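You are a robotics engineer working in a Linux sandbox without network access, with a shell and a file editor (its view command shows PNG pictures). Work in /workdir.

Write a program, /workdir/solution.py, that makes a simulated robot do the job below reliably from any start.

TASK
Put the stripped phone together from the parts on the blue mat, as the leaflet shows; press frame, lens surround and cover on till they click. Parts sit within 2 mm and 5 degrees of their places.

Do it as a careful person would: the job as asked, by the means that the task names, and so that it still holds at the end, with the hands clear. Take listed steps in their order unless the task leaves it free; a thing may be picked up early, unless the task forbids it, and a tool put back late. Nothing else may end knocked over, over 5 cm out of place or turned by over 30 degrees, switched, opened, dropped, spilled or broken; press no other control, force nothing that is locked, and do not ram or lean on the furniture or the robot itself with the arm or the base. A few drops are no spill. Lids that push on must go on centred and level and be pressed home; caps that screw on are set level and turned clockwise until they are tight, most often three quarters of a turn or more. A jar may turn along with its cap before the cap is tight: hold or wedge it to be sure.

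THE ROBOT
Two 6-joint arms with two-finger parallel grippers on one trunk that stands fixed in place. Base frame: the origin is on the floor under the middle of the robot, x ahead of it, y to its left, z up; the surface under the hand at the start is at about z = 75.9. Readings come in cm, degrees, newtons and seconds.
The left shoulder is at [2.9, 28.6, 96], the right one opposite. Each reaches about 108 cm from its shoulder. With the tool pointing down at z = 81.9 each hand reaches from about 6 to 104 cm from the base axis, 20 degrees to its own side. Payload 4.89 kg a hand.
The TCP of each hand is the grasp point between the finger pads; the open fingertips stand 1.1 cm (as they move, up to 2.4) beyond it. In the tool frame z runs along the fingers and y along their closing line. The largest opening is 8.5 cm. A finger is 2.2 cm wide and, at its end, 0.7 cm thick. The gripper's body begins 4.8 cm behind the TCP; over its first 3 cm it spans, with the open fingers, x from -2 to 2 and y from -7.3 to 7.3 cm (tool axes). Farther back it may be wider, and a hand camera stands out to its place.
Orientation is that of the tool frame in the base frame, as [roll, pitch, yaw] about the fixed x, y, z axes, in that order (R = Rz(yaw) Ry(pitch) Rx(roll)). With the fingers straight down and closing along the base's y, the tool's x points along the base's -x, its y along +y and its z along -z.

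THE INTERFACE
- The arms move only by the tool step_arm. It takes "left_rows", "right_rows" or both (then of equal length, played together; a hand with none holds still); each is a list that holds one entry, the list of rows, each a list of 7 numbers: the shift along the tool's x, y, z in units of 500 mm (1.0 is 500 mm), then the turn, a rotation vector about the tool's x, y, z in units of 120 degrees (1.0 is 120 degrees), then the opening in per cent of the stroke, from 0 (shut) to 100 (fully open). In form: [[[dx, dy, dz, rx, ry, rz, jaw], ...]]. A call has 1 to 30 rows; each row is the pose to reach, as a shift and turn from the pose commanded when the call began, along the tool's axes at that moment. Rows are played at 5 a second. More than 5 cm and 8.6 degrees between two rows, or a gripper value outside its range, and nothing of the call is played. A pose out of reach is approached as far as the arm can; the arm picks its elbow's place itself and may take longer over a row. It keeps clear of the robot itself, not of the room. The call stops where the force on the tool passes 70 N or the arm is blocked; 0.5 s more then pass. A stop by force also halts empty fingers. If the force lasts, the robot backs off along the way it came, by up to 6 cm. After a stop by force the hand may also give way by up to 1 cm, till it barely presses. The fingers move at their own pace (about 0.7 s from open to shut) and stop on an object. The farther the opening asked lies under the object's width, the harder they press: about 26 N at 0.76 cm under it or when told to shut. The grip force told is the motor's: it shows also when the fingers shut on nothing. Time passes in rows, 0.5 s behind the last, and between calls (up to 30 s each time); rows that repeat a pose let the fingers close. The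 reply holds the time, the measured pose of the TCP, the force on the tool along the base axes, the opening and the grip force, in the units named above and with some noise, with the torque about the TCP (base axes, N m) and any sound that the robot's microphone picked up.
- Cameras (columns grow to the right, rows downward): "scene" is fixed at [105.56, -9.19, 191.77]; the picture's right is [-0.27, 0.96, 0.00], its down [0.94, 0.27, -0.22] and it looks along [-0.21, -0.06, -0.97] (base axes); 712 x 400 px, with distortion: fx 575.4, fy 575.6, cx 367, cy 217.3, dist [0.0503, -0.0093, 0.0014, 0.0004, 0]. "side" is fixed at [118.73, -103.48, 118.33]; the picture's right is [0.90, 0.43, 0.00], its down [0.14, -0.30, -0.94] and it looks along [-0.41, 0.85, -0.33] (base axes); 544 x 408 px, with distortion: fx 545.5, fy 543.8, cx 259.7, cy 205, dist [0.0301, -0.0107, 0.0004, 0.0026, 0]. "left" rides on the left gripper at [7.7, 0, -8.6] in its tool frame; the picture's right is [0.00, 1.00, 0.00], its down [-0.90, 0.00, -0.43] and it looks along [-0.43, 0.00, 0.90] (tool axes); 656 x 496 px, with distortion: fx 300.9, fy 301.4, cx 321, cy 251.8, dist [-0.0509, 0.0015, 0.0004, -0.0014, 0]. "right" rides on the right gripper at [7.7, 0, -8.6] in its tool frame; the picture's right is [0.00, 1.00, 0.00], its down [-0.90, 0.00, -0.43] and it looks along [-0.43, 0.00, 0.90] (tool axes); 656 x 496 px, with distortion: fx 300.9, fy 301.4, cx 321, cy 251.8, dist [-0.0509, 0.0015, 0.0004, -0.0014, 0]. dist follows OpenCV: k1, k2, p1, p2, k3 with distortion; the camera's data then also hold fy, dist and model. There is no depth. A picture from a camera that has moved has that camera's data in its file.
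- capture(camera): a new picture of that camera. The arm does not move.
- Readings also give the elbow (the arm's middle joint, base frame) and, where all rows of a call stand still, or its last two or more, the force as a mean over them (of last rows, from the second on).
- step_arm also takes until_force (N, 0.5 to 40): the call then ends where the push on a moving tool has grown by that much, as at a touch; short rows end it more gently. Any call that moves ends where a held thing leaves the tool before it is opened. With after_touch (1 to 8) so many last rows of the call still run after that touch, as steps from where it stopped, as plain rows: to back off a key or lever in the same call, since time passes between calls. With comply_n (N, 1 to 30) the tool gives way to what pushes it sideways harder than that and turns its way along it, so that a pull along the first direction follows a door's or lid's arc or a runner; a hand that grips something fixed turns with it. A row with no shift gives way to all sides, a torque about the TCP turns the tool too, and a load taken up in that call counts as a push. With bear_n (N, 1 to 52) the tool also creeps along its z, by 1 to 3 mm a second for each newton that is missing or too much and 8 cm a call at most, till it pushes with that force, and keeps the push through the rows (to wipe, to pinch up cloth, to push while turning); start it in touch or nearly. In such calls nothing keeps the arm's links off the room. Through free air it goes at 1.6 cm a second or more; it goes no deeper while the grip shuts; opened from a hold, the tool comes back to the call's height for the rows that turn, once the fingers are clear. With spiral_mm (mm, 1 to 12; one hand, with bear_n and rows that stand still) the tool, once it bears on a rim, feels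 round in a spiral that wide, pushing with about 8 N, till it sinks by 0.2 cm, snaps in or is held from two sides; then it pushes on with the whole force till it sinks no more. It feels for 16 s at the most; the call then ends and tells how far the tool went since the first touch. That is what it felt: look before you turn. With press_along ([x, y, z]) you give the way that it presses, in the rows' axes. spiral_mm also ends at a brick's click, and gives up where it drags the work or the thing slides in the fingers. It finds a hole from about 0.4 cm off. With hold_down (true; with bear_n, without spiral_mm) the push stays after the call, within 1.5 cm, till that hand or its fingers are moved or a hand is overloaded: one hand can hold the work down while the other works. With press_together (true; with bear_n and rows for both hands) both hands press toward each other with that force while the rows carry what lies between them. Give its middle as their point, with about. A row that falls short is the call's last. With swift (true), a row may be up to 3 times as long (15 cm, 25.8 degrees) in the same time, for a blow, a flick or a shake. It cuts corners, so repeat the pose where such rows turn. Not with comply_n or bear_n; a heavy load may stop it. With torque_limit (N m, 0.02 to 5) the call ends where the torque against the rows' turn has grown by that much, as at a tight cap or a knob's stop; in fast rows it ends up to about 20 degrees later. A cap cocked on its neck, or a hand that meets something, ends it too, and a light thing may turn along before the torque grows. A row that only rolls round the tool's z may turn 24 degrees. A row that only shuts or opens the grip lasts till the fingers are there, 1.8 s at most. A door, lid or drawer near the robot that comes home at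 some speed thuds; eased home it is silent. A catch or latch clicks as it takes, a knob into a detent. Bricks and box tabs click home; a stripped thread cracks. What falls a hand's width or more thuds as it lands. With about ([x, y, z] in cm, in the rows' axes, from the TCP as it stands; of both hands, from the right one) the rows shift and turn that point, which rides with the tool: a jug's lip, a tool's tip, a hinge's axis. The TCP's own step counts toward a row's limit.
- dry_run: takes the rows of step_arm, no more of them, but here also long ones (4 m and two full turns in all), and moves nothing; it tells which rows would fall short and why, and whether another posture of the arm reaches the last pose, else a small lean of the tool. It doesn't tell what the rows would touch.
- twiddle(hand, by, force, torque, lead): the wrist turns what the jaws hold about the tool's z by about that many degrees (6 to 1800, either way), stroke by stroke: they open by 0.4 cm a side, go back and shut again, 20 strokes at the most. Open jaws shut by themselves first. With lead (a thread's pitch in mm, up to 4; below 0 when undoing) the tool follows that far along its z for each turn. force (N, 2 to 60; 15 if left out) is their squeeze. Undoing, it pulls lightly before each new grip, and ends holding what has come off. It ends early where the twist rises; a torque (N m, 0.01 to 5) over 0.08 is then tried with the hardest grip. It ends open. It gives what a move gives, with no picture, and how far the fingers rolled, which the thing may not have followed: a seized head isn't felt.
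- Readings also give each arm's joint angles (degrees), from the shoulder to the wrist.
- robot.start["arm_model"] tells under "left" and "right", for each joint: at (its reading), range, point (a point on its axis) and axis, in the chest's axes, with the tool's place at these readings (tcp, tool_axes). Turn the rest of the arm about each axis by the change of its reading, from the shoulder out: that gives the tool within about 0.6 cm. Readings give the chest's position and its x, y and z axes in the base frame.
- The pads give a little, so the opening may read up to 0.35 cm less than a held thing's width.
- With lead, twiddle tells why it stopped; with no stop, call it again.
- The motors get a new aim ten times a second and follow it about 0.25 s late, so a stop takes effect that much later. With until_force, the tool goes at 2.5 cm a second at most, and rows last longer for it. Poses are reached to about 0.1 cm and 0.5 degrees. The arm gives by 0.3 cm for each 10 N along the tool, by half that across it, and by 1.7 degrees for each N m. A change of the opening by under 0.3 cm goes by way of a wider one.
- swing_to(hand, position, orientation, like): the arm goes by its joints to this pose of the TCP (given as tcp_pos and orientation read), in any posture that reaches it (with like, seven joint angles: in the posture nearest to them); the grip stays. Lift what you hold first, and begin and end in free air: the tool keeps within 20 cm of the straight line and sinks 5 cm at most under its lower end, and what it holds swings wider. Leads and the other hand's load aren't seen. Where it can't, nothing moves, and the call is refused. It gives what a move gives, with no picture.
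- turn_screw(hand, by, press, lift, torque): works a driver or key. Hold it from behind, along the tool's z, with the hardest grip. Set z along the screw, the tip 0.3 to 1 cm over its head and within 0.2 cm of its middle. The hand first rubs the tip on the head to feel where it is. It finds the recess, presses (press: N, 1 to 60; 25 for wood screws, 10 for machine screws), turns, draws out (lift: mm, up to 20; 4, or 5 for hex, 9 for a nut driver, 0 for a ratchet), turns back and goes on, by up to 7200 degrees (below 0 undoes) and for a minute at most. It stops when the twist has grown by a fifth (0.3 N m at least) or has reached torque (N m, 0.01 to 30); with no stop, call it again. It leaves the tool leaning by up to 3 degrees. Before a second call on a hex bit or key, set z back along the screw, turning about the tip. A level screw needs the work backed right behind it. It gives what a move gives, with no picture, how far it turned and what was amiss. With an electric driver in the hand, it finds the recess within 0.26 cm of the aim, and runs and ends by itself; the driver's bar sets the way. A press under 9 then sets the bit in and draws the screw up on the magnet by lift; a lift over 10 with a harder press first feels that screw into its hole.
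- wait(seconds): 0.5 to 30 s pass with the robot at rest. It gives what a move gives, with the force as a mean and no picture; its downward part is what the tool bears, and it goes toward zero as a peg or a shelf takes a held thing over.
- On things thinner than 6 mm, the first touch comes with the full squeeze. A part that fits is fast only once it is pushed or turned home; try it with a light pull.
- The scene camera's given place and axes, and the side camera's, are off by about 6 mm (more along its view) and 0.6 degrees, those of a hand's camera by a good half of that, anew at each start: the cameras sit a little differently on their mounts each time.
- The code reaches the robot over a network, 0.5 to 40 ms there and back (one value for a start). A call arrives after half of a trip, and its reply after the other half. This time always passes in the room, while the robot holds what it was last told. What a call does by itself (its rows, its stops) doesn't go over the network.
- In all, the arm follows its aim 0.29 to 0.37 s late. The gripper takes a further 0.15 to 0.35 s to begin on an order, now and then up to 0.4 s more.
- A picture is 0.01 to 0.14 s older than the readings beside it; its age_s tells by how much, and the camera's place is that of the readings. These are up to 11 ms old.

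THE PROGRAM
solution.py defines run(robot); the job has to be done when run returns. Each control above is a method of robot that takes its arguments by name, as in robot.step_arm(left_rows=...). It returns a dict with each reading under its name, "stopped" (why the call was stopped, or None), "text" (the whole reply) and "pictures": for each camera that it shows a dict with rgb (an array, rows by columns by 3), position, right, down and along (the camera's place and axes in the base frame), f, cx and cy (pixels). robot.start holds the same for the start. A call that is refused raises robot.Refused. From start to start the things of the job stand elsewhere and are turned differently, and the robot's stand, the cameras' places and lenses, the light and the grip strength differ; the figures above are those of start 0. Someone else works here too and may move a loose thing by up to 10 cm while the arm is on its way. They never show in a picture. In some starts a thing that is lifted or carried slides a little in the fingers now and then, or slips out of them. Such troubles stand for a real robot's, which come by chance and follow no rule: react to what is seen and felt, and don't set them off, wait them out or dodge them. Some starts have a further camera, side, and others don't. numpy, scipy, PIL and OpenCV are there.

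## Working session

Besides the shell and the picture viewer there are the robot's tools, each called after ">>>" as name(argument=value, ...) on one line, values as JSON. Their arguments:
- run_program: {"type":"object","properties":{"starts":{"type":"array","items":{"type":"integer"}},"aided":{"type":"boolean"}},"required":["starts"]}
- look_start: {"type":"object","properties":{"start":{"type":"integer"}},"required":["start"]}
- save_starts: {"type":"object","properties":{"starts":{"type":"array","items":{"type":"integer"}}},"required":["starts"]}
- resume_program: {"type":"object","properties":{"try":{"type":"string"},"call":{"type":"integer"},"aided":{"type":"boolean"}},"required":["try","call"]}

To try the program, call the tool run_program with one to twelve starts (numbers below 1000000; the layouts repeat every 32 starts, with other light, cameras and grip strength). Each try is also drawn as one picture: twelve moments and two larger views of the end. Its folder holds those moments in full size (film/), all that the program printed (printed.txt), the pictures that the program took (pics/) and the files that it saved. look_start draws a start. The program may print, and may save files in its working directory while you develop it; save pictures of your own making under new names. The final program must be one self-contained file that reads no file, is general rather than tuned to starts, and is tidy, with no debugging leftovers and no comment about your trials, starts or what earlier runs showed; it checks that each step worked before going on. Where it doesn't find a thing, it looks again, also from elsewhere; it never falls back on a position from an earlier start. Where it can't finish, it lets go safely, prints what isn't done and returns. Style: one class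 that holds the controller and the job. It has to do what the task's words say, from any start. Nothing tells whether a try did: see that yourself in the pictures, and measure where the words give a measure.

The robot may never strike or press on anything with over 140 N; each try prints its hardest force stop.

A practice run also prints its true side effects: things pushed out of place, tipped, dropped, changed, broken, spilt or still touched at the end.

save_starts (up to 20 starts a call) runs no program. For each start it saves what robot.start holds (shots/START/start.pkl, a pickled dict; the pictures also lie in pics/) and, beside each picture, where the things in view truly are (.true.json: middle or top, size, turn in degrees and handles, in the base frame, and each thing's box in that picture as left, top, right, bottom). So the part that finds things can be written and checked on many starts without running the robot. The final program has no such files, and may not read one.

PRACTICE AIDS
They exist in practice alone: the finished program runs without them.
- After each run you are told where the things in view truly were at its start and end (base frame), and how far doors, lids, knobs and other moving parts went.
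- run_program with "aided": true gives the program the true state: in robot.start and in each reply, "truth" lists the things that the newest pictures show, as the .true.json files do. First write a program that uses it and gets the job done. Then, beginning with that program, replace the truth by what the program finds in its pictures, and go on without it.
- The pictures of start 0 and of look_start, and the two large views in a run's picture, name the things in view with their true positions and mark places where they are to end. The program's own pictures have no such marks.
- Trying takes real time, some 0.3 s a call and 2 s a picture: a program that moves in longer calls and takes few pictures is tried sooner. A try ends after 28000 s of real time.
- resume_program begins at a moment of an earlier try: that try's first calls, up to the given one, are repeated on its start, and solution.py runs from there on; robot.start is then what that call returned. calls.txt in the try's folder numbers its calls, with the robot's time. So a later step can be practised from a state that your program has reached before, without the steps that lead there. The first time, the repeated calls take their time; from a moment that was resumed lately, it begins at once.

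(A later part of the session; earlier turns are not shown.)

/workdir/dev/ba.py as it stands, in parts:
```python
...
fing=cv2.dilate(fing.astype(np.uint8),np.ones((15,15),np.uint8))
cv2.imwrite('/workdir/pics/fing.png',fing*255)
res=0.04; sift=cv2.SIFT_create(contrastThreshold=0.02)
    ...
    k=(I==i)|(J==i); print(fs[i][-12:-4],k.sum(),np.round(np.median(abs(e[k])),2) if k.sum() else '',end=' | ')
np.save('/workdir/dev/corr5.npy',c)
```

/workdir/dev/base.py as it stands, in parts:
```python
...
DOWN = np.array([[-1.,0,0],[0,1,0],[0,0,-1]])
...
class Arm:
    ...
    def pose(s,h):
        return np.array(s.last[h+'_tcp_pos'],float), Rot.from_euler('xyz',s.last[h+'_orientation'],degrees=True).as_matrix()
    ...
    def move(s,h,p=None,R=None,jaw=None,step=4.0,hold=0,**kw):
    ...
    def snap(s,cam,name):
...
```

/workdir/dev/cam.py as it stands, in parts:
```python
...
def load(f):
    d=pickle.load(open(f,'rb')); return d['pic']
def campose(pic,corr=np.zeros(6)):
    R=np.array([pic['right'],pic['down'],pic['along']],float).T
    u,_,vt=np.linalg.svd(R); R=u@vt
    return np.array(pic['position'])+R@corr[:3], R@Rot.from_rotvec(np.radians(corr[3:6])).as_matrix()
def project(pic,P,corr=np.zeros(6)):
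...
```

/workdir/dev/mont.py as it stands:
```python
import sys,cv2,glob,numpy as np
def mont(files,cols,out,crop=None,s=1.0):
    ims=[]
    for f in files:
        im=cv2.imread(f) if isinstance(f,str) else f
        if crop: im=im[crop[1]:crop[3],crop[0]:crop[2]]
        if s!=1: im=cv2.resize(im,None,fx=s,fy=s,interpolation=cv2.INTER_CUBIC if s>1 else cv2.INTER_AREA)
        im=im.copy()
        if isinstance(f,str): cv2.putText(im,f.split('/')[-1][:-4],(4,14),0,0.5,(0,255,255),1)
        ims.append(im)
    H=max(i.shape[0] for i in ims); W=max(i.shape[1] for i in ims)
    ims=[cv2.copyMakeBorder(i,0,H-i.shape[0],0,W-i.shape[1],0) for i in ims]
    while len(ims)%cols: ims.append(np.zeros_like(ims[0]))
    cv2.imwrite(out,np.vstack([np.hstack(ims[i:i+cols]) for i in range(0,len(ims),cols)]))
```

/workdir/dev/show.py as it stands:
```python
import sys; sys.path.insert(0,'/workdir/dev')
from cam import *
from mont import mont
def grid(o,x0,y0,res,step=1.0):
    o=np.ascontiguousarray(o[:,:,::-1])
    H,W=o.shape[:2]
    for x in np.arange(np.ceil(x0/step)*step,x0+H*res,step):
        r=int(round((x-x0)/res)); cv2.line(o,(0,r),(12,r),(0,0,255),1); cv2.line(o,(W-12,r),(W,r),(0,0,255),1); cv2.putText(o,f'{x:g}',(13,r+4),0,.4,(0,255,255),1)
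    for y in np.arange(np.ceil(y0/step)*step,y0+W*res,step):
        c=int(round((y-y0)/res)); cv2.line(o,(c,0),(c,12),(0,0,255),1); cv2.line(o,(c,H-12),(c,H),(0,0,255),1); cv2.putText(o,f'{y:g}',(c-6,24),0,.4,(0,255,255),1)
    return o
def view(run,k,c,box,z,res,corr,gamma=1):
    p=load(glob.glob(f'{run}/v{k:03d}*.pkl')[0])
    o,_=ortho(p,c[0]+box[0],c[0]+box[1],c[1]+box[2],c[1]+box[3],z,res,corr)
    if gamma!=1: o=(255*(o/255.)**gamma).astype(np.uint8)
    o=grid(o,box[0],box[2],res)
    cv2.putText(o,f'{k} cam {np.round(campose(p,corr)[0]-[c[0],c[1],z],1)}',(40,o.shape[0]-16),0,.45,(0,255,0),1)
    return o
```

View /workdir/pics/a.png

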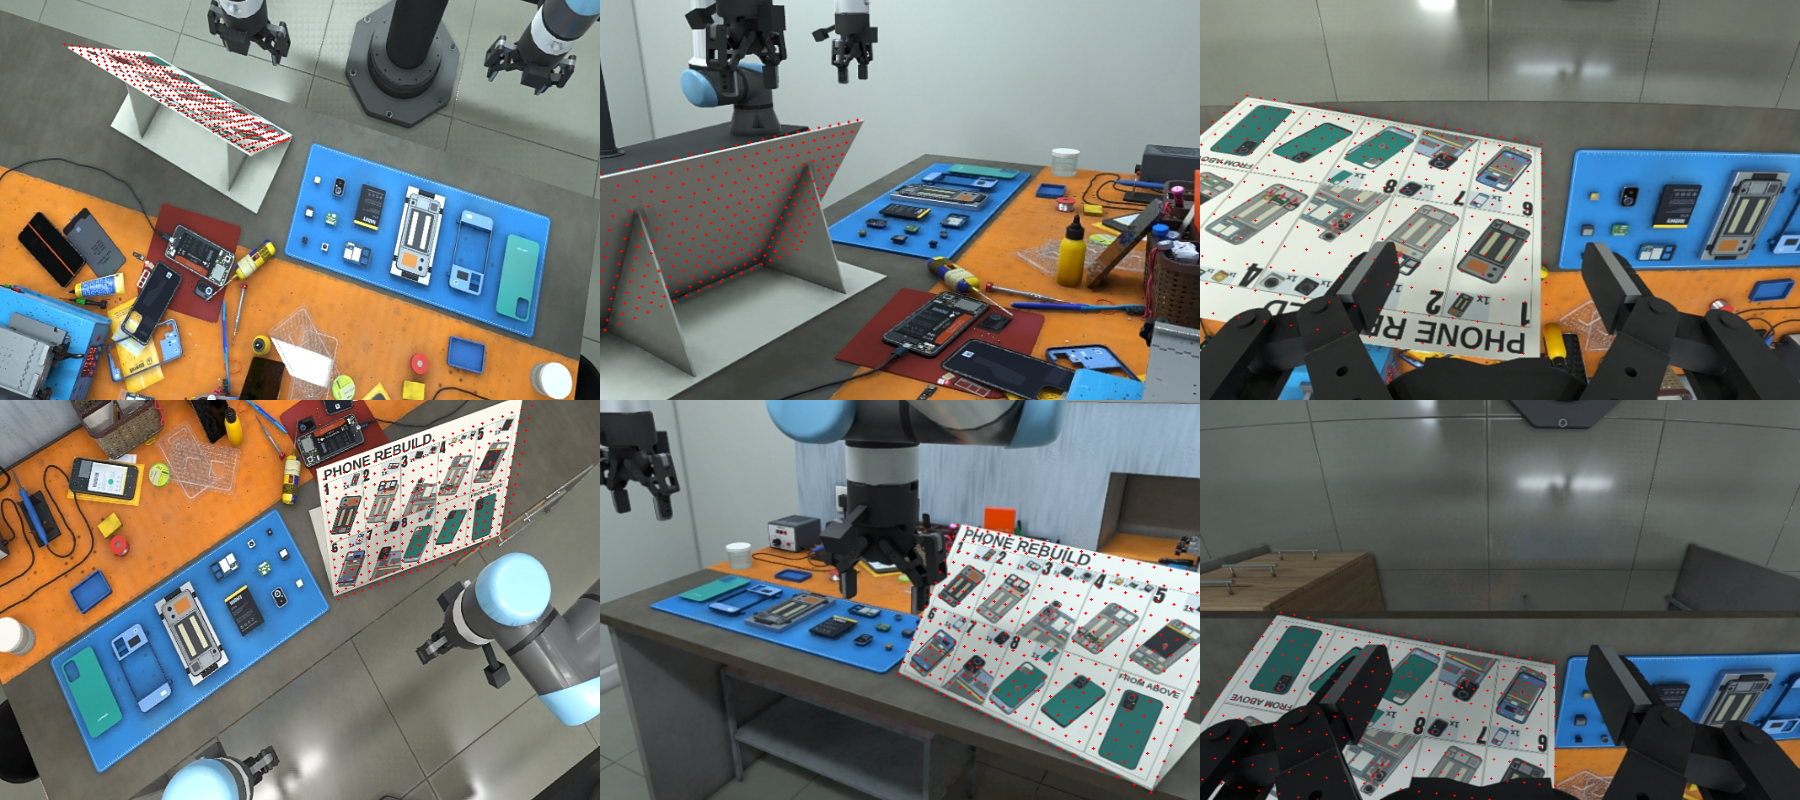

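```bash
cd /workdir; cat > solution.py <<'EOF'
import sys; sys.path.insert(0,'/workdir/dev')
from base import *
def run(robot):
    a=Arm(robot)
    T={t['name']:t for t in robot.start['truth']}
    m=np.array(T['phone chassis']['centre']); m[2]=0
    h='left'
    def show(tag):
        L=a.last; p,R=a.pose(h)
        print(tag,'cmd',np.round(a.cmd[h][0],3),'err',np.round(p-a.cmd[h][0],3),'ori',L['left_orientation'],'F',L.get('left_mean force',L['left_force']),'w',L['left_grip_width'],'t',L['clock'],L['stopped'] or '')
    a.move(h,m+[-9,-8,86],DOWN,hold=2); show('arr')
    for k in range(3):
        a.last=robot.wait(seconds=0.5); show('wait')
    for ax in range(3):
        for d in (.02,.02,.02,.05,-.02,-.02,-.02,-.05,.1,-.1):
            p=a.cmd[h][0].copy(); p[ax]+=d
            a.move(h,p,hold=1); show(f'ax{ax} {d}')
    for j in (100,88,70,50,30,15,0):
        a.move(h,m+[-9.5,-11,80.0],jaw=j,hold=5); show(f'jaw {j}')
        a.snap(h,f'j{j:03d}')
        tip=1.1+np.sqrt(5.715**2-(3.76-(8.5-j*.085)/2)**2)-4.3
        a.move(h,m+[-9.5,-11,76.5+tip+.5],hold=1); show('  above')
        for k in range(12):
            a.move(h,a.cmd[h][0]-[0,0,.1],hold=3); show('  down')
            if a.last['left_mean force'][2]>7: break
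        a.move(h,m+[-9.5,-11,80.0])
    for name,xy,z in (('floor',(-1,0),78.0),('wall',(-1,3.9),78.4),('rib',(3.6,0),78.3),('rib2',(-5.3,0),78.3),('plate',(-1,4.7),77.9)):
        a.move(h,[*a.cmd[h][0][:2],82.5]); a.move(h,m+[*xy,82.5]); a.move(h,m+[*xy,z+2.45+.35],hold=1); show(name)
        for k in range(12):
            a.move(h,a.cmd[h][0]-[0,0,.1],hold=3); show('  down')
            if a.last['left_mean force'][2]>6: break
    a.move(h,[*a.cmd[h][0][:2],86])
EOF
```

```text
(no output)
```

>>> run_program(starts=[5], aided=true)

```text
start 5: the program ran to its end; ended at 237 s after 179 calls; force stops 0; side effects: none; picture: runs/006_start5/film.png
truly, at the start (base frame, cm): logic board middle [80.6, 11.0, 77.5], turned -90.0 degrees; large camera middle [81.3, 3.2, 77.5], turned -90.0 degrees; small camera middle [81.3, -1.8, 77.5], turned -90.0 degrees; socket board middle [75.3, 3.2, 77.5], turned -90.0 degrees; phone loudspeaker middle [75.3, -2.3, 77.5], turned -90.0 degrees; vibration motor middle [68.3, -2.3, 77.5], turned -90.0 degrees; phone battery middle [70.3, 11.5, 77.5], turned -90.0 degrees; inner frame middle [72.8, 36.8, 77.6], turned -90.0 degrees; lens surround middle [68.3, 3.2, 77.5], turned -90.0 degrees; teal phone cover middle [74.6, 48.3, 77.4], turned -90.0 degrees; phone rebuild leaflet middle [66.2, -33.6, 89.2], turned -99.0 degrees; phone chassis middle [72.8, 24.0, 78.2], turned -90.0 degrees; blue repair mat middle [72.8, 24.0, 77.1], turned -90.0 degrees; electric glue remover middle [88.3, -12.2, 77.2], turned -38.0 degrees; opened phone middle [91.1, -25.2, 76.6], turned -9.0 degrees; charging port middle [89.9, -32.7, 76.7], slid to -0.0 (shut 0.0, open 0.0)
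truly, at the end (base frame, cm): logic board middle [80.6, 11.0, 77.5], turned -90.0 degrees; large camera middle [81.3, 3.2, 77.5], turned -90.0 degrees; small camera middle [81.3, -1.8, 77.5], turned -90.0 degrees; socket board middle [75.3, 3.2, 77.5], turned -90.0 degrees; phone loudspeaker middle [75.3, -2.3, 77.5], turned -90.0 degrees; vibration motor middle [68.3, -2.3, 77.5], turned -90.0 degrees; phone battery middle [70.3, 11.5, 77.5], turned -90.0 degrees; inner frame middle [72.8, 36.8, 77.6], turned -90.0 degrees; lens surround middle [68.3, 3.2, 77.5], turned -90.0 degrees; teal phone cover middle [74.6, 48.3, 77.4], turned -90.0 degrees; phone chassis middle [72.9, 24.0, 78.2], turned -90.0 degrees; blue repair mat middle [72.8, 24.0, 77.1], turned -90.0 degrees; screw tray middle [92.5, 40.0, 76.6], turned -86.0 degrees; phone rebuild leaflet middle [66.2, -33.6, 89.2], turned -99.0 degrees; solder reel middle [97.2, 30.0, 77.1], turned -90.0 degrees; tip sponge middle [102.5, 30.0, 76.6]
truly, parts that move: charging port slides from 0 (shut) to 0 (open) mm: -0 at the start, -0 to -0 on the way, -0 at the end
[76.4 24.  80.9] err [0.06 0.04 0.03] ori [-180.0, 0.0, -180.0] F [-0.06, -0.13, -0.08] w 0.01 t 201.4 
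  down cmd [76.4 24.  80.8] err [0.05 0.03 0.03] ori [-180.0, 0.0, -180.0] F [0.1, 0.18, 0.0] w 0.01 t 202.9 
  down cmd [76.4 24.  80.7] err [0.06 0.03 0.1 ] ori [-180.0, 0.0, -180.0] F [0.27, -0.1, 1.28] w 0.01 t 204.4 
  down cmd [76.4 24.  80.6] err [0.06 0.03 0.2 ] ori [-180.0, 0.0, -180.0] F [0.11, 0.14, 2.61] w 0.01 t 205.9 
  down cmd [76.4 24.  80.5] err [0.06 0.03 0.29] ori [-180.0, 0.0, -180.0] F [-0.67, 0.03, 4.65] w 0.01 t 207.4 
  down cmd [76.4 24.  80.4] err [0.07 0.03 0.39] ori [-180.0, 0.1, -180.0] F [-0.99, 0.38, 6.81] w 0.01 t 208.9 
rib2 cmd [67.5 24.  81.1] err [ 0.    0.   -0.03] ori [-180.0, 0.0, -180.0] F [-0.1, 0.7, -0.5] w 0.01 t 212.2 
  down cmd [67.5 24.  81. ] err [ 0.04  0.02 -0.01] ori [-180.0, 0.0, -180.0] F [0.01, -0.15, 0.19] w 0.01 t 213.6 
  down cmd [67.5 24.  80.9] err [ 0.02 -0.01 -0.03] ori [-180.0, 0.0, -180.0] F [-0.34, 0.01, -0.02] w 0.01 t 215.2 
  down cmd [67.5 24.  80.8] err [ 0.02  0.01 -0.01] ori [-180.0, 0.0, -180.0] F [0.03, -0.12, 0.47] w 0.01 t 216.6 
  down cmd [67.5 24.  80.7] err [0.02 0.01 0.09] ori [-180.0, 0.0, -180.0] F [-0.38, 0.21, 2.42] w 0.01 t 218.1 
  down cmd [67.5 24.  80.6] err [0.03 0.01 0.18] ori [-180.0, 0.0, -180.0] F [-0.7, 0.13, 4.6] w 0.01 t 219.6 
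  down cmd [67.5 24.  80.5] err [0.04 0.   0.27] ori [-180.0, 0.1, -180.0] F [-1.35, 0.46, 6.91] w 0.01 t 221.1 
plate cmd [71.8 28.7 80.7] err [-0.13  0.05  0.16] ori [-180.0, 0.0, -180.0] F [-0.2, 0.4, 0.6] w 0.01 t 224.2 
  down cmd [71.8 28.7 80.6] err [-0.03  0.05  0.08] ori [-180.0, 0.0, -180.0] F [0.1, 0.09, 0.29] w 0.01 t 225.7 
  down cmd [71.8 28.7 80.5] err [-0.02  0.05  0.08] ori [-180.0, 0.0, -180.0] F [0.01, 0.03, -0.11] w 0.01 t 227.2 
  down cmd [71.8 28.7 80.4] err [-0.04  0.05  0.02] ori [-180.0, 0.0, -180.0] F [-0.08, -0.11, 0.24] w 0.01 t 228.7 
  down cmd [71.8 28.7 80.3] err [-0.02  0.05  0.02] ori [-180.0, 0.0, -180.0] F [0.24, 0.18, 0.04] w 0.01 t 230.2 
  down cmd [71.8 28.7 80.2] err [-0.01  0.04  0.08] ori [-180.0, 0.0, -180.0] F [-0.19, 0.06, 1.54] w 0.01 t 231.7 
  down cmd [71.8 28.7 80.1] err [-0.01  0.04  0.18] ori [-180.0, 0.0, -180.0] F [-0.18, 0.02, 2.76] w 0.01 t 233.2 
  down cmd [71.8 28.7 80. ] err [-0.01  0.04  0.28] ori [-180.0, 0.0, -180.0] F [-0.79, 0.06, 4.86] w 0.01 t 234.7 
  down cmd [71.8 28.7 79.9] err [-0.01  0.05  0.38] ori [-180.0, 0.0, -180.0] F [-1.18, 0.25, 6.76] w 0.01 t 236.2
```

```bash
cd /workdir; cat runs/006_start5/printed.txt | sed 's/  */ /g; s/ori \[[^]]*\]//' | cut -c1-130 | grep -v "F \[[^]]*, -\?0\.[0-9]*\] w [0-9.]* t [0-9.]* *$" | head -5; python3 - <<'EOF'
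import re
for l in open('/workdir/runs/006_start5/printed.txt'):
    m=re.match(r'(.*) cmd \[(.*?)\] err \[(.*?)\] ori (\[.*?\]) F (\[.*?\]) w (\S+)',l)
    if not m: print(l,end=''); continue
    c=[float(x) for x in m[2].split()]; e=[float(x) for x in m[3].split()]; F=eval(m[5])
    if 'down' in l and F[2]<.6: continue
    if 'above' in l: continue
    print(m[1],e,*(['z %.2f'%(c[2]+e[2]),'Fz',F[2]] if 'down' in l else []),m[6] if 'jaw' in l else '',end='\n' if 'ax' not in l else ' | ')
EOF
```

```text
ax1 -0.1 cmd [63.8 16. 86. ] err [-0.01 0.06 -0.01]  F [-0.9, 0.1, -1.1] w 8.52 t 27.6 
ax2 -0.02 cmd [63.8 16. 86.07] err [-0.02 0.04 0.01]  F [0.0, -0.7, -1.4] w 8.52 t 34.2 
 down cmd [63.3 13. 77.404] err [0.04 0.06 0.176]  F [-0.41, 0.12, 2.5] w 8.52 t 52.3 
 down cmd [63.3 13. 77.304] err [0.04 0.06 0.266]  F [-1.26, 0.57, 4.81] w 8.52 t 53.8 
 down cmd [63.3 13. 77.204] err [0.04 0.06 0.366]  F [-2.13, 0.62, 9.07] w 8.55 t 55.3 
arr [-0.09, -0.04, -0.15] 
wait [-0.08, -0.03, -0.14] 
wait [-0.08, -0.03, -0.14] 
wait [-0.08, -0.03, -0.14] 
ax0 0.02 [-0.05, 0.01, -0.16]  | ax0 0.02 [-0.08, 0.0, -0.02]  | ax0 0.02 [-0.1, 0.0, -0.03]  | ax0 0.05 [-0.06, 0.04, -0.03]  | ax0 -0.02 [-0.04, 0.04, -0.03]  | ax0 -0.02 [-0.02, 0.04, -0.03]  | ax0 -0.02 [0.0, 0.04, -0.03]  | ax0 -0.05 [-0.03, -0.02, -0.02]  | ax0 0.1 [-0.05, 0.03, -0.03]  | ax0 -0.1 [0.0, 0.13, -0.04]  | ax1 0.02 [0.0, 0.11, -0.05]  | ax1 0.02 [0.0, 0.09, -0.05]  | ax1 0.02 [0.0, 0.07, -0.05]  | ax1 0.05 [-0.04, 0.12, -0.03]  | ax1 -0.02 [0.0, 0.03, -0.02]  | ax1 -0.02 [0.0, 0.05, -0.02]  | ax1 -0.02 [0.0, 0.07, -0.02]  | ax1 -0.05 [0.0, 0.04, -0.03]  | ax1 0.1 [-0.06, 0.04, -0.02]  | ax1 -0.1 [-0.01, 0.06, -0.01]  | ax2 0.02 [-0.01, 0.06, -0.03]  | ax2 0.02 [-0.01, 0.06, -0.05]  | ax2 0.02 [-0.02, 0.04, 0.03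]  | ax2 0.05 [-0.02, 0.04, -0.03]  | ax2 -0.02 [-0.02, 0.04, -0.01]  | ax2 -0.02 [-0.02, 0.04, 0.01]  | ax2 -0.02 [-0.02, 0.04, 0.03]  | ax2 -0.05 [0.01, 0.04, -0.01]  | ax2 0.1 [-0.02, 0.04, 0.0]  | ax2 -0.1 [0.06, 0.08, 0.0]  | jaw 100 [-0.06, 0.13, -0.05] 8.52
  down [0.04, 0.06, 0.176] z 77.58 Fz 2.5 
  down [0.04, 0.06, 0.266] z 77.57 Fz 4.81 
  down [0.04, 0.06, 0.366] z 77.57 Fz 9.07 
jaw 88 [0.0, 0.06, -0.01] 7.5
  down [0.05, -0.04, 0.069] z 77.97 Fz 1.65 
  down [0.02, 0.0, 0.139] z 77.94 Fz 2.45 
  down [0.02, 0.0, 0.239] z 77.94 Fz 5.08 
  down [0.02, 0.0, 0.319] z 77.92 Fz 7.09 
jaw 70 [-0.14, -0.04, 0.03] 5.93
  down [0.03, 0.01, 0.054] z 78.40 Fz 1.03 
  down [0.03, 0.01, 0.154] z 78.40 Fz 2.7 
  down [0.03, 0.0, 0.244] z 78.39 Fz 4.82 
  down [0.03, -0.02, 0.334] z 78.38 Fz 8.74 
jaw 50 [0.0, 0.02, -0.01] 4.25
  down [-0.01, 0.0, 0.124] z 78.70 Fz 2.59 
  down [-0.01, 0.0, 0.224] z 78.70 Fz 5.0 
  down [-0.01, 0.0, 0.314] z 78.69 Fz 6.93 
  down [-0.01, -0.01, 0.414] z 78.69 Fz 9.49 
jaw 30 [-0.02, -0.01, -0.04] 2.52
  down [-0.02, -0.03, 0.139] z 78.90 Fz 4.06 
  down [-0.02, -0.03, 0.239] z 78.90 Fz 6.75 
  down [-0.02, -0.03, 0.339] z 78.90 Fz 6.87 
  down [-0.02, -0.04, 0.429] z 78.89 Fz 10.82 
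jaw 15 [0.07, 0.02, -0.01] 1.23
  down [-0.06, 0.01, 0.117] z 78.93 Fz 2.57 
  down [-0.06, 0.01, 0.217] z 78.93 Fz 4.7 
  down [-0.06, 0.01, 0.317] z 78.93 Fz 7.22 
jaw 0 [0.07, 0.1, -0.01] 0.01
  down [-0.01, 0.08, -0.024] z 78.87 Fz 0.92 
  down [0.01, 0.05, 0.066] z 78.86 Fz 2.99 
  down [0.01, 0.06, 0.166] z 78.86 Fz 4.77 
  down [0.01, 0.06, 0.266] z 78.86 Fz 4.91 
  down [0.01, 0.05, 0.366] z 78.86 Fz 9.21 
floor [-0.08, 0.04, 0.05] 
  down [0.01, -0.09, 0.11] z 80.51 Fz 2.38 
  down [0.0, -0.08, 0.2] z 80.50 Fz 4.17 
  down [0.01, -0.08, 0.3] z 80.50 Fz 6.83 
wall [-0.12, -0.19, 0.01] 
  down [0.01, 0.0, 0.1] z 80.80 Fz 2.1 
  down [0.02, -0.01, 0.14] z 80.74 Fz 4.02 
  down [0.03, -0.01, 0.23] z 80.73 Fz 4.69 
  down [0.04, -0.01, 0.31] z 80.71 Fz 6.67 
rib [0.09, -0.03, 0.01] 
  down [0.06, 0.03, 0.1] z 80.80 Fz 1.28 
  down [0.06, 0.03, 0.2] z 80.80 Fz 2.61 
  down [0.06, 0.03, 0.29] z 80.79 Fz 4.65 
  down [0.07, 0.03, 0.39] z 80.79 Fz 6.81 
rib2 [0.0, 0.0, -0.03] 
  down [0.02, 0.01, 0.09] z 80.79 Fz 2.42 
  down [0.03, 0.01, 0.18] z 80.78 Fz 4.6 
  down [0.04, 0.0, 0.27] z 80.77 Fz 6.91 
plate [-0.13, 0.05, 0.16] 
  down [-0.01, 0.04, 0.08] z 80.28 Fz 1.54 
  down [-0.01, 0.04, 0.18] z 80.28 Fz 2.76 
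  down [-0.01, 0.04, 0.28] z 80.28 Fz 4.86 
  down [-0.01, 0.05, 0.38] z 80.28 Fz 6.76 
```

```bash
cd /workdir; cat > solution.py <<'EOF'
import sys; sys.path.insert(0,'/workdir/dev')
from base import *
def run(robot):
    a=Arm(robot)
    h='left'; log=[]
    rng=np.random.default_rng(0)
    def rec(tag):
        L=a.last; p,R=a.pose(h)
        log.append((tag,a.cmd[h][0].copy(),p,L['left_orientation'],L['clock'],L['left_joint angles']))
    P=np.array([80,22,82.])
    a.move(h,P,DOWN,hold=2,jaw=20); rec('arr')
    for ax in range(3):
        for sg in (1,-1):
            for k in range(15):
                p=a.cmd[h][0].copy(); p[ax]+=sg*.02
                a.move(h,p); rec(f'ramp{ax}')
    for hold in (0,3,10):
        for k in range(8):
            a.move(h,P+[0,0,.3],hold=hold); rec(f'up{hold}')
            a.move(h,P,hold=hold); rec(f'dn{hold}')
    for k in range(8):
        a.move(h,P+[0,0,.3],step=.03); rec(f'upslow')
        a.move(h,P,step=.03); rec(f'dnslow')
    for k in range(5):
        a.move(h,P+rng.normal(size=3)*2,hold=1); a.move(h,P); rec('far')
        for j in range(5):
            a.move(h,P); rec('same')
    pickle.dump(log,open('log.pkl','wb'))
EOF
```

```text
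(no output)
```

>>> run_program(starts=[5])

```text
start 5: the program ran to its end; ended at 244 s after 190 calls; force stops 0; side effects: none; picture: runs/007_start5/film.png
truly, at the start (base frame, cm): logic board middle [80.6, 11.0, 77.5], turned -90.0 degrees; large camera middle [81.3, 3.2, 77.5], turned -90.0 degrees; small camera middle [81.3, -1.8, 77.5], turned -90.0 degrees; socket board middle [75.3, 3.2, 77.5], turned -90.0 degrees; phone loudspeaker middle [75.3, -2.3, 77.5], turned -90.0 degrees; vibration motor middle [68.3, -2.3, 77.5], turned -90.0 degrees; phone battery middle [70.3, 11.5, 77.5], turned -90.0 degrees; inner frame middle [72.8, 36.8, 77.6], turned -90.0 degrees; lens surround middle [68.3, 3.2, 77.5], turned -90.0 degrees; teal phone cover middle [74.6, 48.3, 77.4], turned -90.0 degrees; phone rebuild leaflet middle [66.2, -33.6, 89.2], turned -99.0 degrees; phone chassis middle [72.8, 24.0, 78.2], turned -90.0 degrees; blue repair mat middle [72.8, 24.0, 77.1], turned -90.0 degrees; electric glue remover middle [88.3, -12.2, 77.2], turned -38.0 degrees; opened phone middle [91.1, -25.2, 76.6], turned -9.0 degrees; charging port middle [89.9, -32.7, 76.7], slid to -0.0 (shut 0.0, open 0.0)
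truly, at the end (base frame, cm): logic board middle [80.6, 11.0, 77.5], turned -90.0 degrees; large camera middle [81.3, 3.2, 77.5], turned -90.0 degrees; small camera middle [81.3, -1.8, 77.5], turned -90.0 degrees; socket board middle [75.3, 3.2, 77.5], turned -90.0 degrees; phone loudspeaker middle [75.3, -2.3, 77.5], turned -90.0 degrees; vibration motor middle [68.3, -2.3, 77.5], turned -90.0 degrees; phone battery middle [70.3, 11.5, 77.5], turned -90.0 degrees; inner frame middle [72.8, 36.8, 77.6], turned -90.0 degrees; lens surround middle [68.3, 3.2, 77.5], turned -90.0 degrees; teal phone cover middle [74.6, 48.3, 77.4], turned -90.0 degrees; phone chassis middle [72.7, 24.0, 78.2], turned -90.0 degrees; blue repair mat middle [72.8, 24.0, 77.1], turned -90.0 degrees; solder reel middle [97.2, 30.0, 77.1], turned -90.0 degrees; screw tray middle [92.5, 40.0, 76.6], turned -86.0 degrees; tip sponge middle [102.5, 30.0, 76.6]; phone rebuild leaflet middle [66.2, -33.6, 89.2], turned -99.0 degrees
truly, parts that move: charging port slides from 0 (shut) to 0 (open) mm: -0 at the start, -0 to -0 on the way, -0 at the end
```

```bash
cd /workdir; python3 - <<'EOF'
import pickle,numpy as np,glob
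log=pickle.load(open(sorted(glob.glob('runs/*/log.pkl'))[-1],'rb'))
last=None
P=np.array([80,22,82.])
for t,c,p,o,clk,q in log:
    key=t if t[:2] not in('up','dn') else t[2:]
    if key!=last and t!='same': print('\n'+key,end=': ')
    last=key
    f=lambda v:','.join('%d'%round(x*100) for x in v)
    print(f"({f(c-P)[:]}>{f(p-P)})" if 'ramp' in t else f'({f(p-c)})',end=' ')
EOF
```

```text
arr: (-16,9,-15) 
ramp0: (2,0,0>-13,0,-17) (4,0,0>-5,7,-8) (6,0,0>-5,6,-8) (8,0,0>-4,6,-7) (10,0,0>9,0,-7) (12,0,0>9,1,-6) (14,0,0>9,1,-6) (16,0,0>9,1,-7) (18,0,0>9,1,-6) (20,0,0>18,8,-5) (22,0,0>18,7,-5) (24,0,0>18,8,-6) (26,0,0>29,12,-4) (28,0,0>28,11,-5) (30,0,0>31,4,-4) (28,0,0>30,5,-4) (26,0,0>31,5,-4) (24,0,0>16,7,-4) (22,0,0>17,6,-3) (20,0,0>17,6,-3) (18,0,0>17,7,-3) (16,0,0>17,7,-3) (14,0,0>17,6,-3) (12,0,0>8,1,-6) (10,0,0>8,2,-5) (8,0,0>8,2,-5) (6,0,0>8,2,-5) (4,0,0>8,2,-5) (2,0,0>8,2,-5) (0,0,0>8,2,-5) 
ramp1: (0,2,0>5,11,-6) (0,4,0>5,10,-5) (0,6,0>5,10,-6) (0,8,0>5,11,-6) (0,10,0>5,10,-6) (0,12,0>5,10,-6) (0,14,0>0,21,6) (0,16,0>0,20,3) (0,18,0>6,25,0) (0,20,0>5,23,2) (0,22,0>5,23,2) (0,24,0>-1,30,0) (0,26,0>-1,30,0) (0,28,0>7,37,0) (0,30,0>7,37,1) (0,28,0>-1,30,2) (0,26,0>4,21,2) (0,24,0>4,21,2) (0,22,0>4,21,2) (0,20,0>4,21,2) (0,18,0>4,21,2) (0,16,0>4,21,2) (0,14,0>4,21,2) (0,12,0>-4,17,3) (0,10,0>1,8,2) (0,8,0>1,8,2) (0,6,0>-5,3,4) (0,4,0>-5,5,3) (0,2,0>0,-4,-1) (0,0,0>0,-2,1) 
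ramp2: (0,0,2>0,-2,0) (0,0,4>0,-2,0) (0,0,6>8,7,0) (0,0,8>8,6,0) (0,0,10>7,6,0) (0,0,12>-2,1,11) (0,0,14>-2,1,11) (0,0,16>-2,1,11) (0,0,18>-2,0,23) (0,0,20>-2,0,22) (0,0,22>-2,0,22) (0,0,24>-2,0,22) (0,0,26>6,7,22) (0,0,28>6,6,22) (0,0,30>-4,0,31) (0,0,28>-4,1,30) (0,0,26>-4,1,30) (0,0,24>-4,1,30) (0,0,22>-2,2,20) (0,0,20>-2,2,21) (0,0,18>-2,2,21) (0,0,16>-3,2,9) (0,0,14>-3,2,10) (0,0,12>-3,2,10) (0,0,10>-3,2,10) (0,0,8>-3,2,10) (0,0,6>-3,2,10) (0,0,4>-2,2,1) (0,0,2>-2,2,1) (0,0,0>-2,2,1) 
0: (-2,2,-8) (-1,1,-5) (-1,1,-4) (4,-8,-2) (-3,-1,1) (-2,0,-1) (-2,2,0) (-1,1,8) (-6,1,7) (-3,1,3) (-2,1,3) (-3,3,0) (-1,1,0) (7,7,-3) (6,8,2) (3,6,-6) 
3: (5,8,-5) (3,5,-6) (7,9,0) (6,6,-1) (5,8,0) (-4,3,1) (-5,4,-2) (-5,3,-2) (5,1,6) (4,3,5) (5,1,5) (5,1,4) (-2,1,1) (-1,-1,1) (-1,2,-9) (3,-9,-7) 
10: (1,-9,-4) (3,-10,-1) (-5,1,-1) (3,-9,0) (2,-9,0) (-7,-12,1) (1,-11,0) (-6,-9,1) (-8,-4,1) (1,0,0) (2,-1,0) (1,0,0) (1,0,0) (-1,0,3) (0,0,4) (6,4,5) 
slow: (7,3,-7) (7,4,3) (-2,-1,-8) (-6,7,0) (0,-1,-10) (7,5,1) (2,-5,2) (-1,-2,-7) (0,-1,0) (2,-1,-2) (-3,10,-2) (1,2,-5) (2,0,-3) (0,1,-5) (0,2,3) (0,2,0) 
far: (5,-7,-4) (5,-5,-4) (5,-5,-5) (5,-5,-4) (5,-5,-4) (5,-5,-5) 
far: (8,2,-5) (8,0,-7) (8,0,-7) (8,0,-7) (8,0,-7) (8,0,-7) 
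far: (15,1,-2) (18,0,2) (18,0,1) (18,-1,1) (18,-1,1) (18,0,1) 
far: (22,4,10) (20,3,9) (20,3,9) (20,4,9) (20,4,9) (20,3,9) 
far: (16,7,7) (15,7,10) (15,7,10) (15,6,10) (15,7,10) (15,7,10) 
```

```bash
cd /workdir; cat > dev/measure.py <<'EOF'
import sys; sys.path.insert(0,'/workdir/dev')
from cam import *
from scipy.ndimage import map_coordinates
RUN='/workdir/runs/005_start5'
fs=sorted(glob.glob(RUN+'/v*.pkl')); pics=[load(f) for f in fs]
use=[i for i,f in enumerate(fs) if 'low' not in f and 'hi' not in f]
fing=cv2.imread('/workdir/pics/fing.png',0)>0
corr=np.load('/workdir/dev/corr5.npy')
def outline(cx,cy,hx,hy,r,n=None,step=.12,corners=True):
    P=[];N=[]
    for k,(nx,ny) in enumerate(((1,0),(0,1),(-1,0),(0,-1))):
        L=(hy if nx else hx)-max(r,.08); m=n[k] if n else int(2*L/step)
        for t in (np.arange(m)+.5)/max(m,1)*2-1:
            P.append((cx+nx*hx+abs(ny)*t*L,cy+ny*hy+abs(nx)*t*L)); N.append((nx,ny))
    if r>=min(hx,hy)*.9:
        for a in np.arange(24)*np.pi/12:
            P.append((cx+hx*np.cos(a),cy+hy*np.sin(a))); N.append((np.cos(a),np.sin(a)))
    return np.array(P),np.array(N)
def edges(pic,P,N,corr,rng=3):
    uv=project(pic,P,corr); T=np.c_[-N[:,1],N[:,0],0*N[:,0]]
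    t=project(pic,P+.01*T,corr)-uv; t/=np.linalg.norm(t,axis=1)[:,None]+1e-9; n=np.c_[t[:,1],-t[:,0]]
    s=np.arange(-rng-1,rng+1.01,.25)
    Q=uv[:,None,None]+s[None,:,None,None]*n[:,None,None]+np.array([-1,0,1])[None,None,:,None]*t[:,None,None]
    Q=Q.reshape(len(P),-1,2).astype(np.float32)
    I=cv2.remap(pic['rgb'].astype(np.float32),Q[...,0],Q[...,1],cv2.INTER_CUBIC).reshape(len(P),len(s),3,3).mean(2)
    G=np.linalg.norm(I[:,6:]-I[:,:-6],axis=2); s=s[3:-3]
    k=(G*np.exp(-s**2/(2*(rng*1.0)**2)))[:,1:-1].argmax(1)+1; i=np.arange(len(P))
    for _ in range(3): k=np.clip(k+np.where(G[i,k+1]>G[i,k],1,np.where(G[i,k-1]>G[i,k],-1,0)),1,len(s)-2)
    a,b,c=G[i,k-1],G[i,k],G[i,k+1]; d=s[k]+.25*.5*(a-c)/np.minimum(a-2*b+c,-1e-6)
    u=np.round(uv).astype(int); ok=(u[:,0]>6)&(u[:,0]<650)&(u[:,1]>6)&(u[:,1]<490)
    ok[ok]&=~fing[u[ok,1],u[ok,0]]
    ok&=(b>10)&(abs(d)<rng)&(np.linalg.norm(P-pic['position'],axis=1)<17)
    return uv+d[:,None]*n,n,ok
def fitshape(c,sh,z,side=0,corr=corr,fixz=False,rng=3):
    x=np.array([*sh[:4],z],float); r=sh[4]
    P0,N=outline(*sh[:5]); cnt=[int(2*((sh[3] if k%2==0 else sh[2])-max(r,.08))/.12) for k in range(4)]
    cnt=[max(k,0) for k in cnt]
    circ=r>=min(sh[2:4])*.9
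    def pts(x):
        P,_=outline(x[0],x[1],x[2],x[3],max(x[2:4]) if circ else r,cnt); return np.c_[P+c,np.full(len(P),x[4])]
    for rg in (rng,2,1.5):
        obs=[]; P=pts(x)
        for i in use:
            q,n,ok=edges(pics[i],P,N,corr,rg)
            f=((campose(pics[i],corr)[0]-P)[:,:2]*N).sum(1)
            if side>0: ok&=f<-0.3
            if side<0: ok&=f>3
            if ok.sum()>2: obs.append((i,q[ok],n[ok],ok))
        def res(x):
            P=pts(x); return np.concatenate([((project(pics[i],P[ok],corr)-q)*n).sum(1) for i,q,n,ok in obs]+[[(x[4]-z)*(1e4 if fixz else 1)]])
        s=least_squares(res,x,loss='cauchy',f_scale=.3); x=s.x
    return x,np.median(abs(s.fun)),len(obs)
CH=[('orange',(5.65,-.82,1.3,1.7,.2)),('c_small',(4.86,2.0,.4,.4,.4)),('c_large',(6.6,2.0,.5,.5,.5)),('strip1',(-.85,-1.5,3.65,.57,.15)),('strip2',(-.85,1.5,3.65,.57,.15)),
    ('sheet',(-.85,0,4.2,2.8,.2)),('motor',(-6.05,-2.7,.4,.4,.4)),('speaker',(-6.5,2.33,.8,.8,.2))]
if __name__=='__main__':
    c=np.array([72.8,23.91])
    S=[]
    for n,sh in CH:
        x,e,k=fitshape(c,sh,78.14,rng=4); print(n,np.round(x,3),round(e,2),k); S.append((*x[:4],sh[4] if sh[4]<sh[2]*.9 else 1,x[4]))
    # per-picture residual shift
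    P=np.vstack([np.c_[outline(*s[:5])[0]+c,np.full(len(outline(*s[:5])[0]),s[5])] for s in S]); N=np.vstack([outline(*s[:5])[1] for s in S])
    for i in use:
        q,n,ok=edges(pics[i],P,N,corr,2)
        if ok.sum()<80: continue
        s=least_squares(lambda d:((project(pics[i],P[ok]+d,corr)-q[ok])*n[ok]).sum(1),np.zeros(3),loss='cauchy',f_scale=.3)
        print(fs[i][-13:-4],ok.sum(),np.round(s.x*10,2),np.round(np.median(abs(s.fun)),2))
EOF
python3 dev/measure.py
```

```text
orange [ 5.698 -0.8    1.298  1.692 78.132] 0.23 12
c_small [ 4.864  2.009  0.396  0.392 78.127] 0.22 11
c_large [ 6.613  2.01   0.492  0.495 78.121] 0.26 8Traceback (most recent call last):
  File "/workdir/dev/measure.py", line 59, in <module>
    x,e,k=fitshape(c,sh,78.14,rng=4); print(n,np.round(x,3),round(e,2),k); S.append((*x[:4],sh[4] if sh[4]<sh[2]*.9 else 1,x[4]))
          ~~~~~~~~^^^^^^^^^^^^^^^^^^
  File "/workdir/dev/measure.py", line 51, in fitshape
    s=least_squares(res,x,loss='cauchy',f_scale=.3); x=s.x
    return func(*args, **kwargs)
    result = trf(vector_fun.fun, vector_fun.jac, x0, f0, J0, lb, ub, ftol, xtol,
                 gtol, max_nfev, x_scale, loss_function, tr_solver,
                 tr_options.copy(), verbose, callback=callback_wrapped)
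    return trf_no_bounds(
        fun, jac, x0, f0, J0, ftol, xtol, gtol, max_nfev, x_scale,
        loss_function, tr_solver, tr_options, verbose, callback=callback)
    f_new = fun(x_new)
    self._update_fun()
    ~~~~~~~~~~~~~~~~^^
    self.f = self.fun_wrapped(xp_copy(self.x))
             ~~~~~~~~~~~~~~~~^^^^^^^^^^^^^^^^^
    return np.atleast_1d(self.fun(x))
                         ~~~~~~~~^^^
    return self.f(x, *self.args, **self.kwargs)
           ~~~~~~^^^^^^^^^^^^^^^^^^^^^^^^^^^^^^
  File "/workdir/dev/measure.py", line 50, in res
    P=pts(x); return np.concatenate([((project(pics[i],P[ok],corr)-q)*n).sum(1) for i,q,n,ok in obs]+[[(x[4]-z)*(1e4 if fixz else 1)]])
                                                       ~^^^^
IndexError: boolean index did not match indexed array along axis 0; size of axis is 152 but size of corresponding boolean axis is 128
```

```bash
cd /workdir; sed -i 's/    if r>=min(hx,hy)\*.9:/    if r>=min(hx,hy)*.9 and (n is None or sum(n)==0):/' dev/measure.py; python3 dev/measure.py
```

```text
orange [ 5.698 -0.8    1.298  1.692 78.132] 0.23 12
c_small [ 4.864  2.009  0.396  0.392 78.127] 0.22 11
c_large [ 6.613  2.01   0.492  0.495 78.121] 0.26 8
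strip1 [-0.848 -1.492  3.515  0.562 78.121] 0.21 13
strip2 [-0.844  1.498  3.515  0.565 78.118] 0.2 12
sheet [-8.4900e-01  7.0000e-03  4.0990e+00  2.7980e+00  7.8121e+01] 0.22 16
motor [-6.046 -2.687  0.396  0.395 78.131] 0.19 8
speaker [-6.496  2.302  0.8    0.805 78.125] 0.19 9
t5/v005_a 128 [-0.18  0.33  0.21] 0.1
t5/v006_a 129 [-0.82  0.9   0.84] 0.07
t5/v007_a 82 [-0.15  0.02 -0.15] 0.08
t5/v008_a 340 [ 0.15 -0.04  0.18] 0.1
t5/v009_a 576 [-0.05  0.03  0.05] 0.11
t5/v010_a 551 [ 0.03  0.08 -0.1 ] 0.11
t5/v011_a 321 [ 0.03 -0.18  0.01] 0.08
t5/v012_b 97 [-0.16 -0.16  0.37] 0.19
t5/v013_b 198 [-0.1  -0.   -0.13] 0.09
t5/v014_b 152 [-0.01  0.07 -0.12] 0.11
/v026_y90 570 [-0.12  0.17 -0.05] 0.13
/v027_y90 622 [-0.22  0.01 -0.11] 0.09
/v028_y90 543 [ 0.12  0.05 -0.14] 0.1
v037_y-90 559 [ 0.04 -0.03  0.13] 0.09
v038_y-90 618 [ 0.06 -0.06  0.23] 0.13
v039_y-90 543 [ 0.03 -0.02 -0.27] 0.15
```

```bash
cd /workdir; cat > /tmp/m2.py <<'EOF'
import sys; sys.path.insert(0,'/workdir/dev')
from measure import *
np.set_printoptions(suppress=True)
m=np.array([72.8,23.91])
J=[('board',(7.8,-13),[('shield1',(.55,-2.05,.95,.85,.03),77.6,0),('shield2',(.1,-.15,1.3,.85,.03),77.6,0),('gold',(-1.55,-1.9,.2,.7,.02),77.56,0),('grey',(-1.62,0,.17,.58,.02),77.55,0),
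    ('holder',(0,2.0,1.87,1.0,.3),77.54,0),('win1',(-.85,2.0,.64,.64,.02),77.54,1),('win1f',(-.85,2.0,.64,.64,.02),77.54,-1),('win2',(.88,2.0,.74,.74,.02),77.54,-1),('out',(0,0,2.0,3.33,.6),77.52,1)]),
 ('large',(8.5,-20.8),[('top',(0,0,.71,.71,.12),77.68,1),('bot',(0,0,.71,.71,.12),77.3,-1),('lens',(0,0,.55,.55,.55),77.7,0)]),
 ('small',(8.5,-25.8),[('top',(0,0,.59,.59,.1),77.68,1),('bot',(0,0,.59,.59,.1),77.3,-1)]),
 ('socket',(2.5,-20.8),[('top',(0,0,1.14,1.4,.15),77.6,1),('bot',(0,0,1.14,1.4,.15),77.3,-1),('usb',(-.8,.42,.34,.42,.03),77.68,0),('conn',(.78,-.1,.2,.9,.02),77.62,0),('gold',(-.72,-.8,.2,.2,.02),77.62,0)]),
 ('speaker',(2.5,-26.3),[('top',(0,0,1.14,1.02,.5),77.68,1),('bot',(0,0,1.14,1.02,.5),77.3,-1),('plate',(.3,0,.6,.75,.03),77.7,0)]),
 ('motor',(-4.5,-26.3),[('top',(0,0,.63,.63,.2),77.68,1),('bot',(0,0,.63,.63,.2),77.3,-1),('disc',(0,0,.39,.39,.39),77.7,0)]),
 ('lens',(-4.5,-20.8),[('top',(0,0,1.95,1.3,.6),77.75,1),('bot',(0,0,1.95,1.3,.6),77.4,-1),('glass',(0,0,1.77,1.1,.45),77.75,0),('ring',(.87,0,.74,.74,.74),77.8,0),('flash',(-.1,-.66,.19,.19,.19),77.77,0)]),
 ('battery',(-2.5,-12.5),[('top',(0,0,4.29,2.93,.2),77.68,1),('bot',(0,0,4.29,2.93,.2),77.3,-1),('yellow',(3.98,0,.3,2.93,.02),77.7,0)]),
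 ('frame',(0,12.8),[('top',(0,0,8.2,3.8,1),77.85,1),('bot',(0,0,8.2,3.8,1),77.3,-1),('p1',(-6.8,0,1.22,3.64,.9),77.88,0),('p2',(5.8,0,2.22,3.64,.9),77.88,0),('pad',(5.2,-1,.8,1.3,.2),77.88,0),('label',(-7,-1.97,.35,.6,.05),77.88,0),('qr',(6.9,-2.2,.35,.35,.08),77.88,0),('win',(5.75,2.02,1.73,1.08,.05),77.88,-1)]),
 ('cover',(1.8,24.3),[('top',(0,0,8.12,3.72,1),77.42,1),('bot',(0,0,8.12,3.72,1),77.3,-1),('win',(5.75,2.0,1.99,1.33,.6),77.42,-1)]),
]
for n,c,S in J:
    for k,sh,z,side in S:
        try:
            x,e,cnt=fitshape(m+c,sh,z,side,fixz=(k=='bot'),rng=2.5); print(n,k,np.round(x,3),round(e,2),cnt)
        except Exception as ex: print(n,k,'fail',ex)
EOF
python3 /tmp/m2.py
```

```text
board shield1 [ 0.538 -2.051  0.95   0.845 77.589] 0.18 7
board shield2 [ 0.091 -0.153  1.303  0.846 77.588] 0.21 7
board gold [-1.567 -1.904  0.204  0.686 77.586] 0.24 8
board grey [-1.633  0.002  0.168  0.588 77.597] 0.21 8
board holder [ 0.02   1.997  1.92   1.016 77.525] 0.24 8
board win1 [-0.877  2.033  0.565  0.535 77.68 ] 0.14 8
board win1f [-1.1    1.991  0.433  0.649 77.614] 0.1 7
board win2 [ 0.646  1.99   0.551  0.765 77.635] 0.11 7
board out [-0.005 -0.005  2.002  3.333 77.478] 0.2 5
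large top [ 0.011 -0.001  0.699  0.703 77.636] 0.17 7
large bot [ 0.014  0.003  0.708  0.71  77.3  ] 0.09 7
large lens [ 0.003 -0.001  0.556  0.558 77.666] 0.22 8
small top [ 0.012 -0.004  0.592  0.591 77.621] 0.14 5
small bot [ 0.106  0.03   0.703  0.577 77.3  ] 0.33 5
socket top [-0.003  0.001  1.144  1.408 77.502] 0.22 12
socket bot [-0.039  0.057  1.115  1.363 77.3  ] 0.27 12
socket usb [-0.786  0.403  0.338  0.411 77.656] 0.3 13
socket conn [ 0.797 -0.096  0.195  0.898 77.633] 0.24 11
socket gold [-0.707 -0.8    0.192  0.192 77.623] 0.25 11
speaker top [ 0.001 -0.002  1.166  1.032 77.593] 0.2 8
speaker bot [  0.021  11.97    1.096 -10.937  77.3  ] 0.24 3
speaker plate [ 0.3    0.004  0.605  0.751 77.689] 0.19 8
motor top [-0.     0.001  0.615  0.628 77.705] 0.14 6
motor bot [ 0.062 -0.51   0.57   1.16  77.3  ] 0.17 4
motor disc [-0.009  0.002  0.373  0.359 77.666] 0.28 6
lens top [-0.016  0.009  1.949  1.3   77.667] 0.18 9
lens bot [-0.014 -0.001  1.958  1.29  77.4  ] 0.09 7
lens glass [-0.007  0.009  1.748  1.097 77.698] 0.21 10
lens ring [ 0.838 -0.002  0.731  0.741 77.734] 0.22 10
lens flash [-0.105 -0.643  0.17   0.172 77.698] 0.16 8
battery top [-0.019  0.007  4.276  2.937 77.695] 0.21 12
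battery bot [ 0.007  0.018  4.283  2.971 77.3  ] 0.27 11
battery yellow [ 3.968  0.009  0.286  2.91  77.697] 0.18 13
frame top [ 0.006  0.011  8.261  3.948 77.493] 0.27 12
frame bot [-3.189  0.005  5.02   3.782 77.3  ] 0.16 9
frame p1 [-6.81   0.017  1.216  3.621 77.923] 0.23 12
frame p2 [ 5.816  0.001  2.219  3.629 77.926] 0.24 12
frame pad [ 5.197 -0.996  0.796  1.296 77.942] 0.21 10
frame label [-7.002 -1.979  0.357  0.613 77.935] 0.19 6
frame qr [ 6.899 -2.246  0.353  0.308 77.917] 0.09 5
frame win [ 7.108  1.998  3.136  1.132 78.003] 0.2 7
cover top [-0.002  0.     8.12   3.72  77.409] 0.17 9
cover bot [ 0.01   7.91   8.081 11.567 77.3  ] 0.21 5
cover win [ 9.708  2.235  6.089  1.695 77.634] 0.14 4
```

```bash
cd /workdir; python3 -c "
import sys; sys.path.insert(0,'dev')
from show import *
f=sorted(glob.glob('runs/006_start5/j*.png'))
mont([f[i] for i in (0,1,3,5)],2,'pics/a.png',crop=(130,200,530,440),s=2)
"
```

```text
(no output)
```

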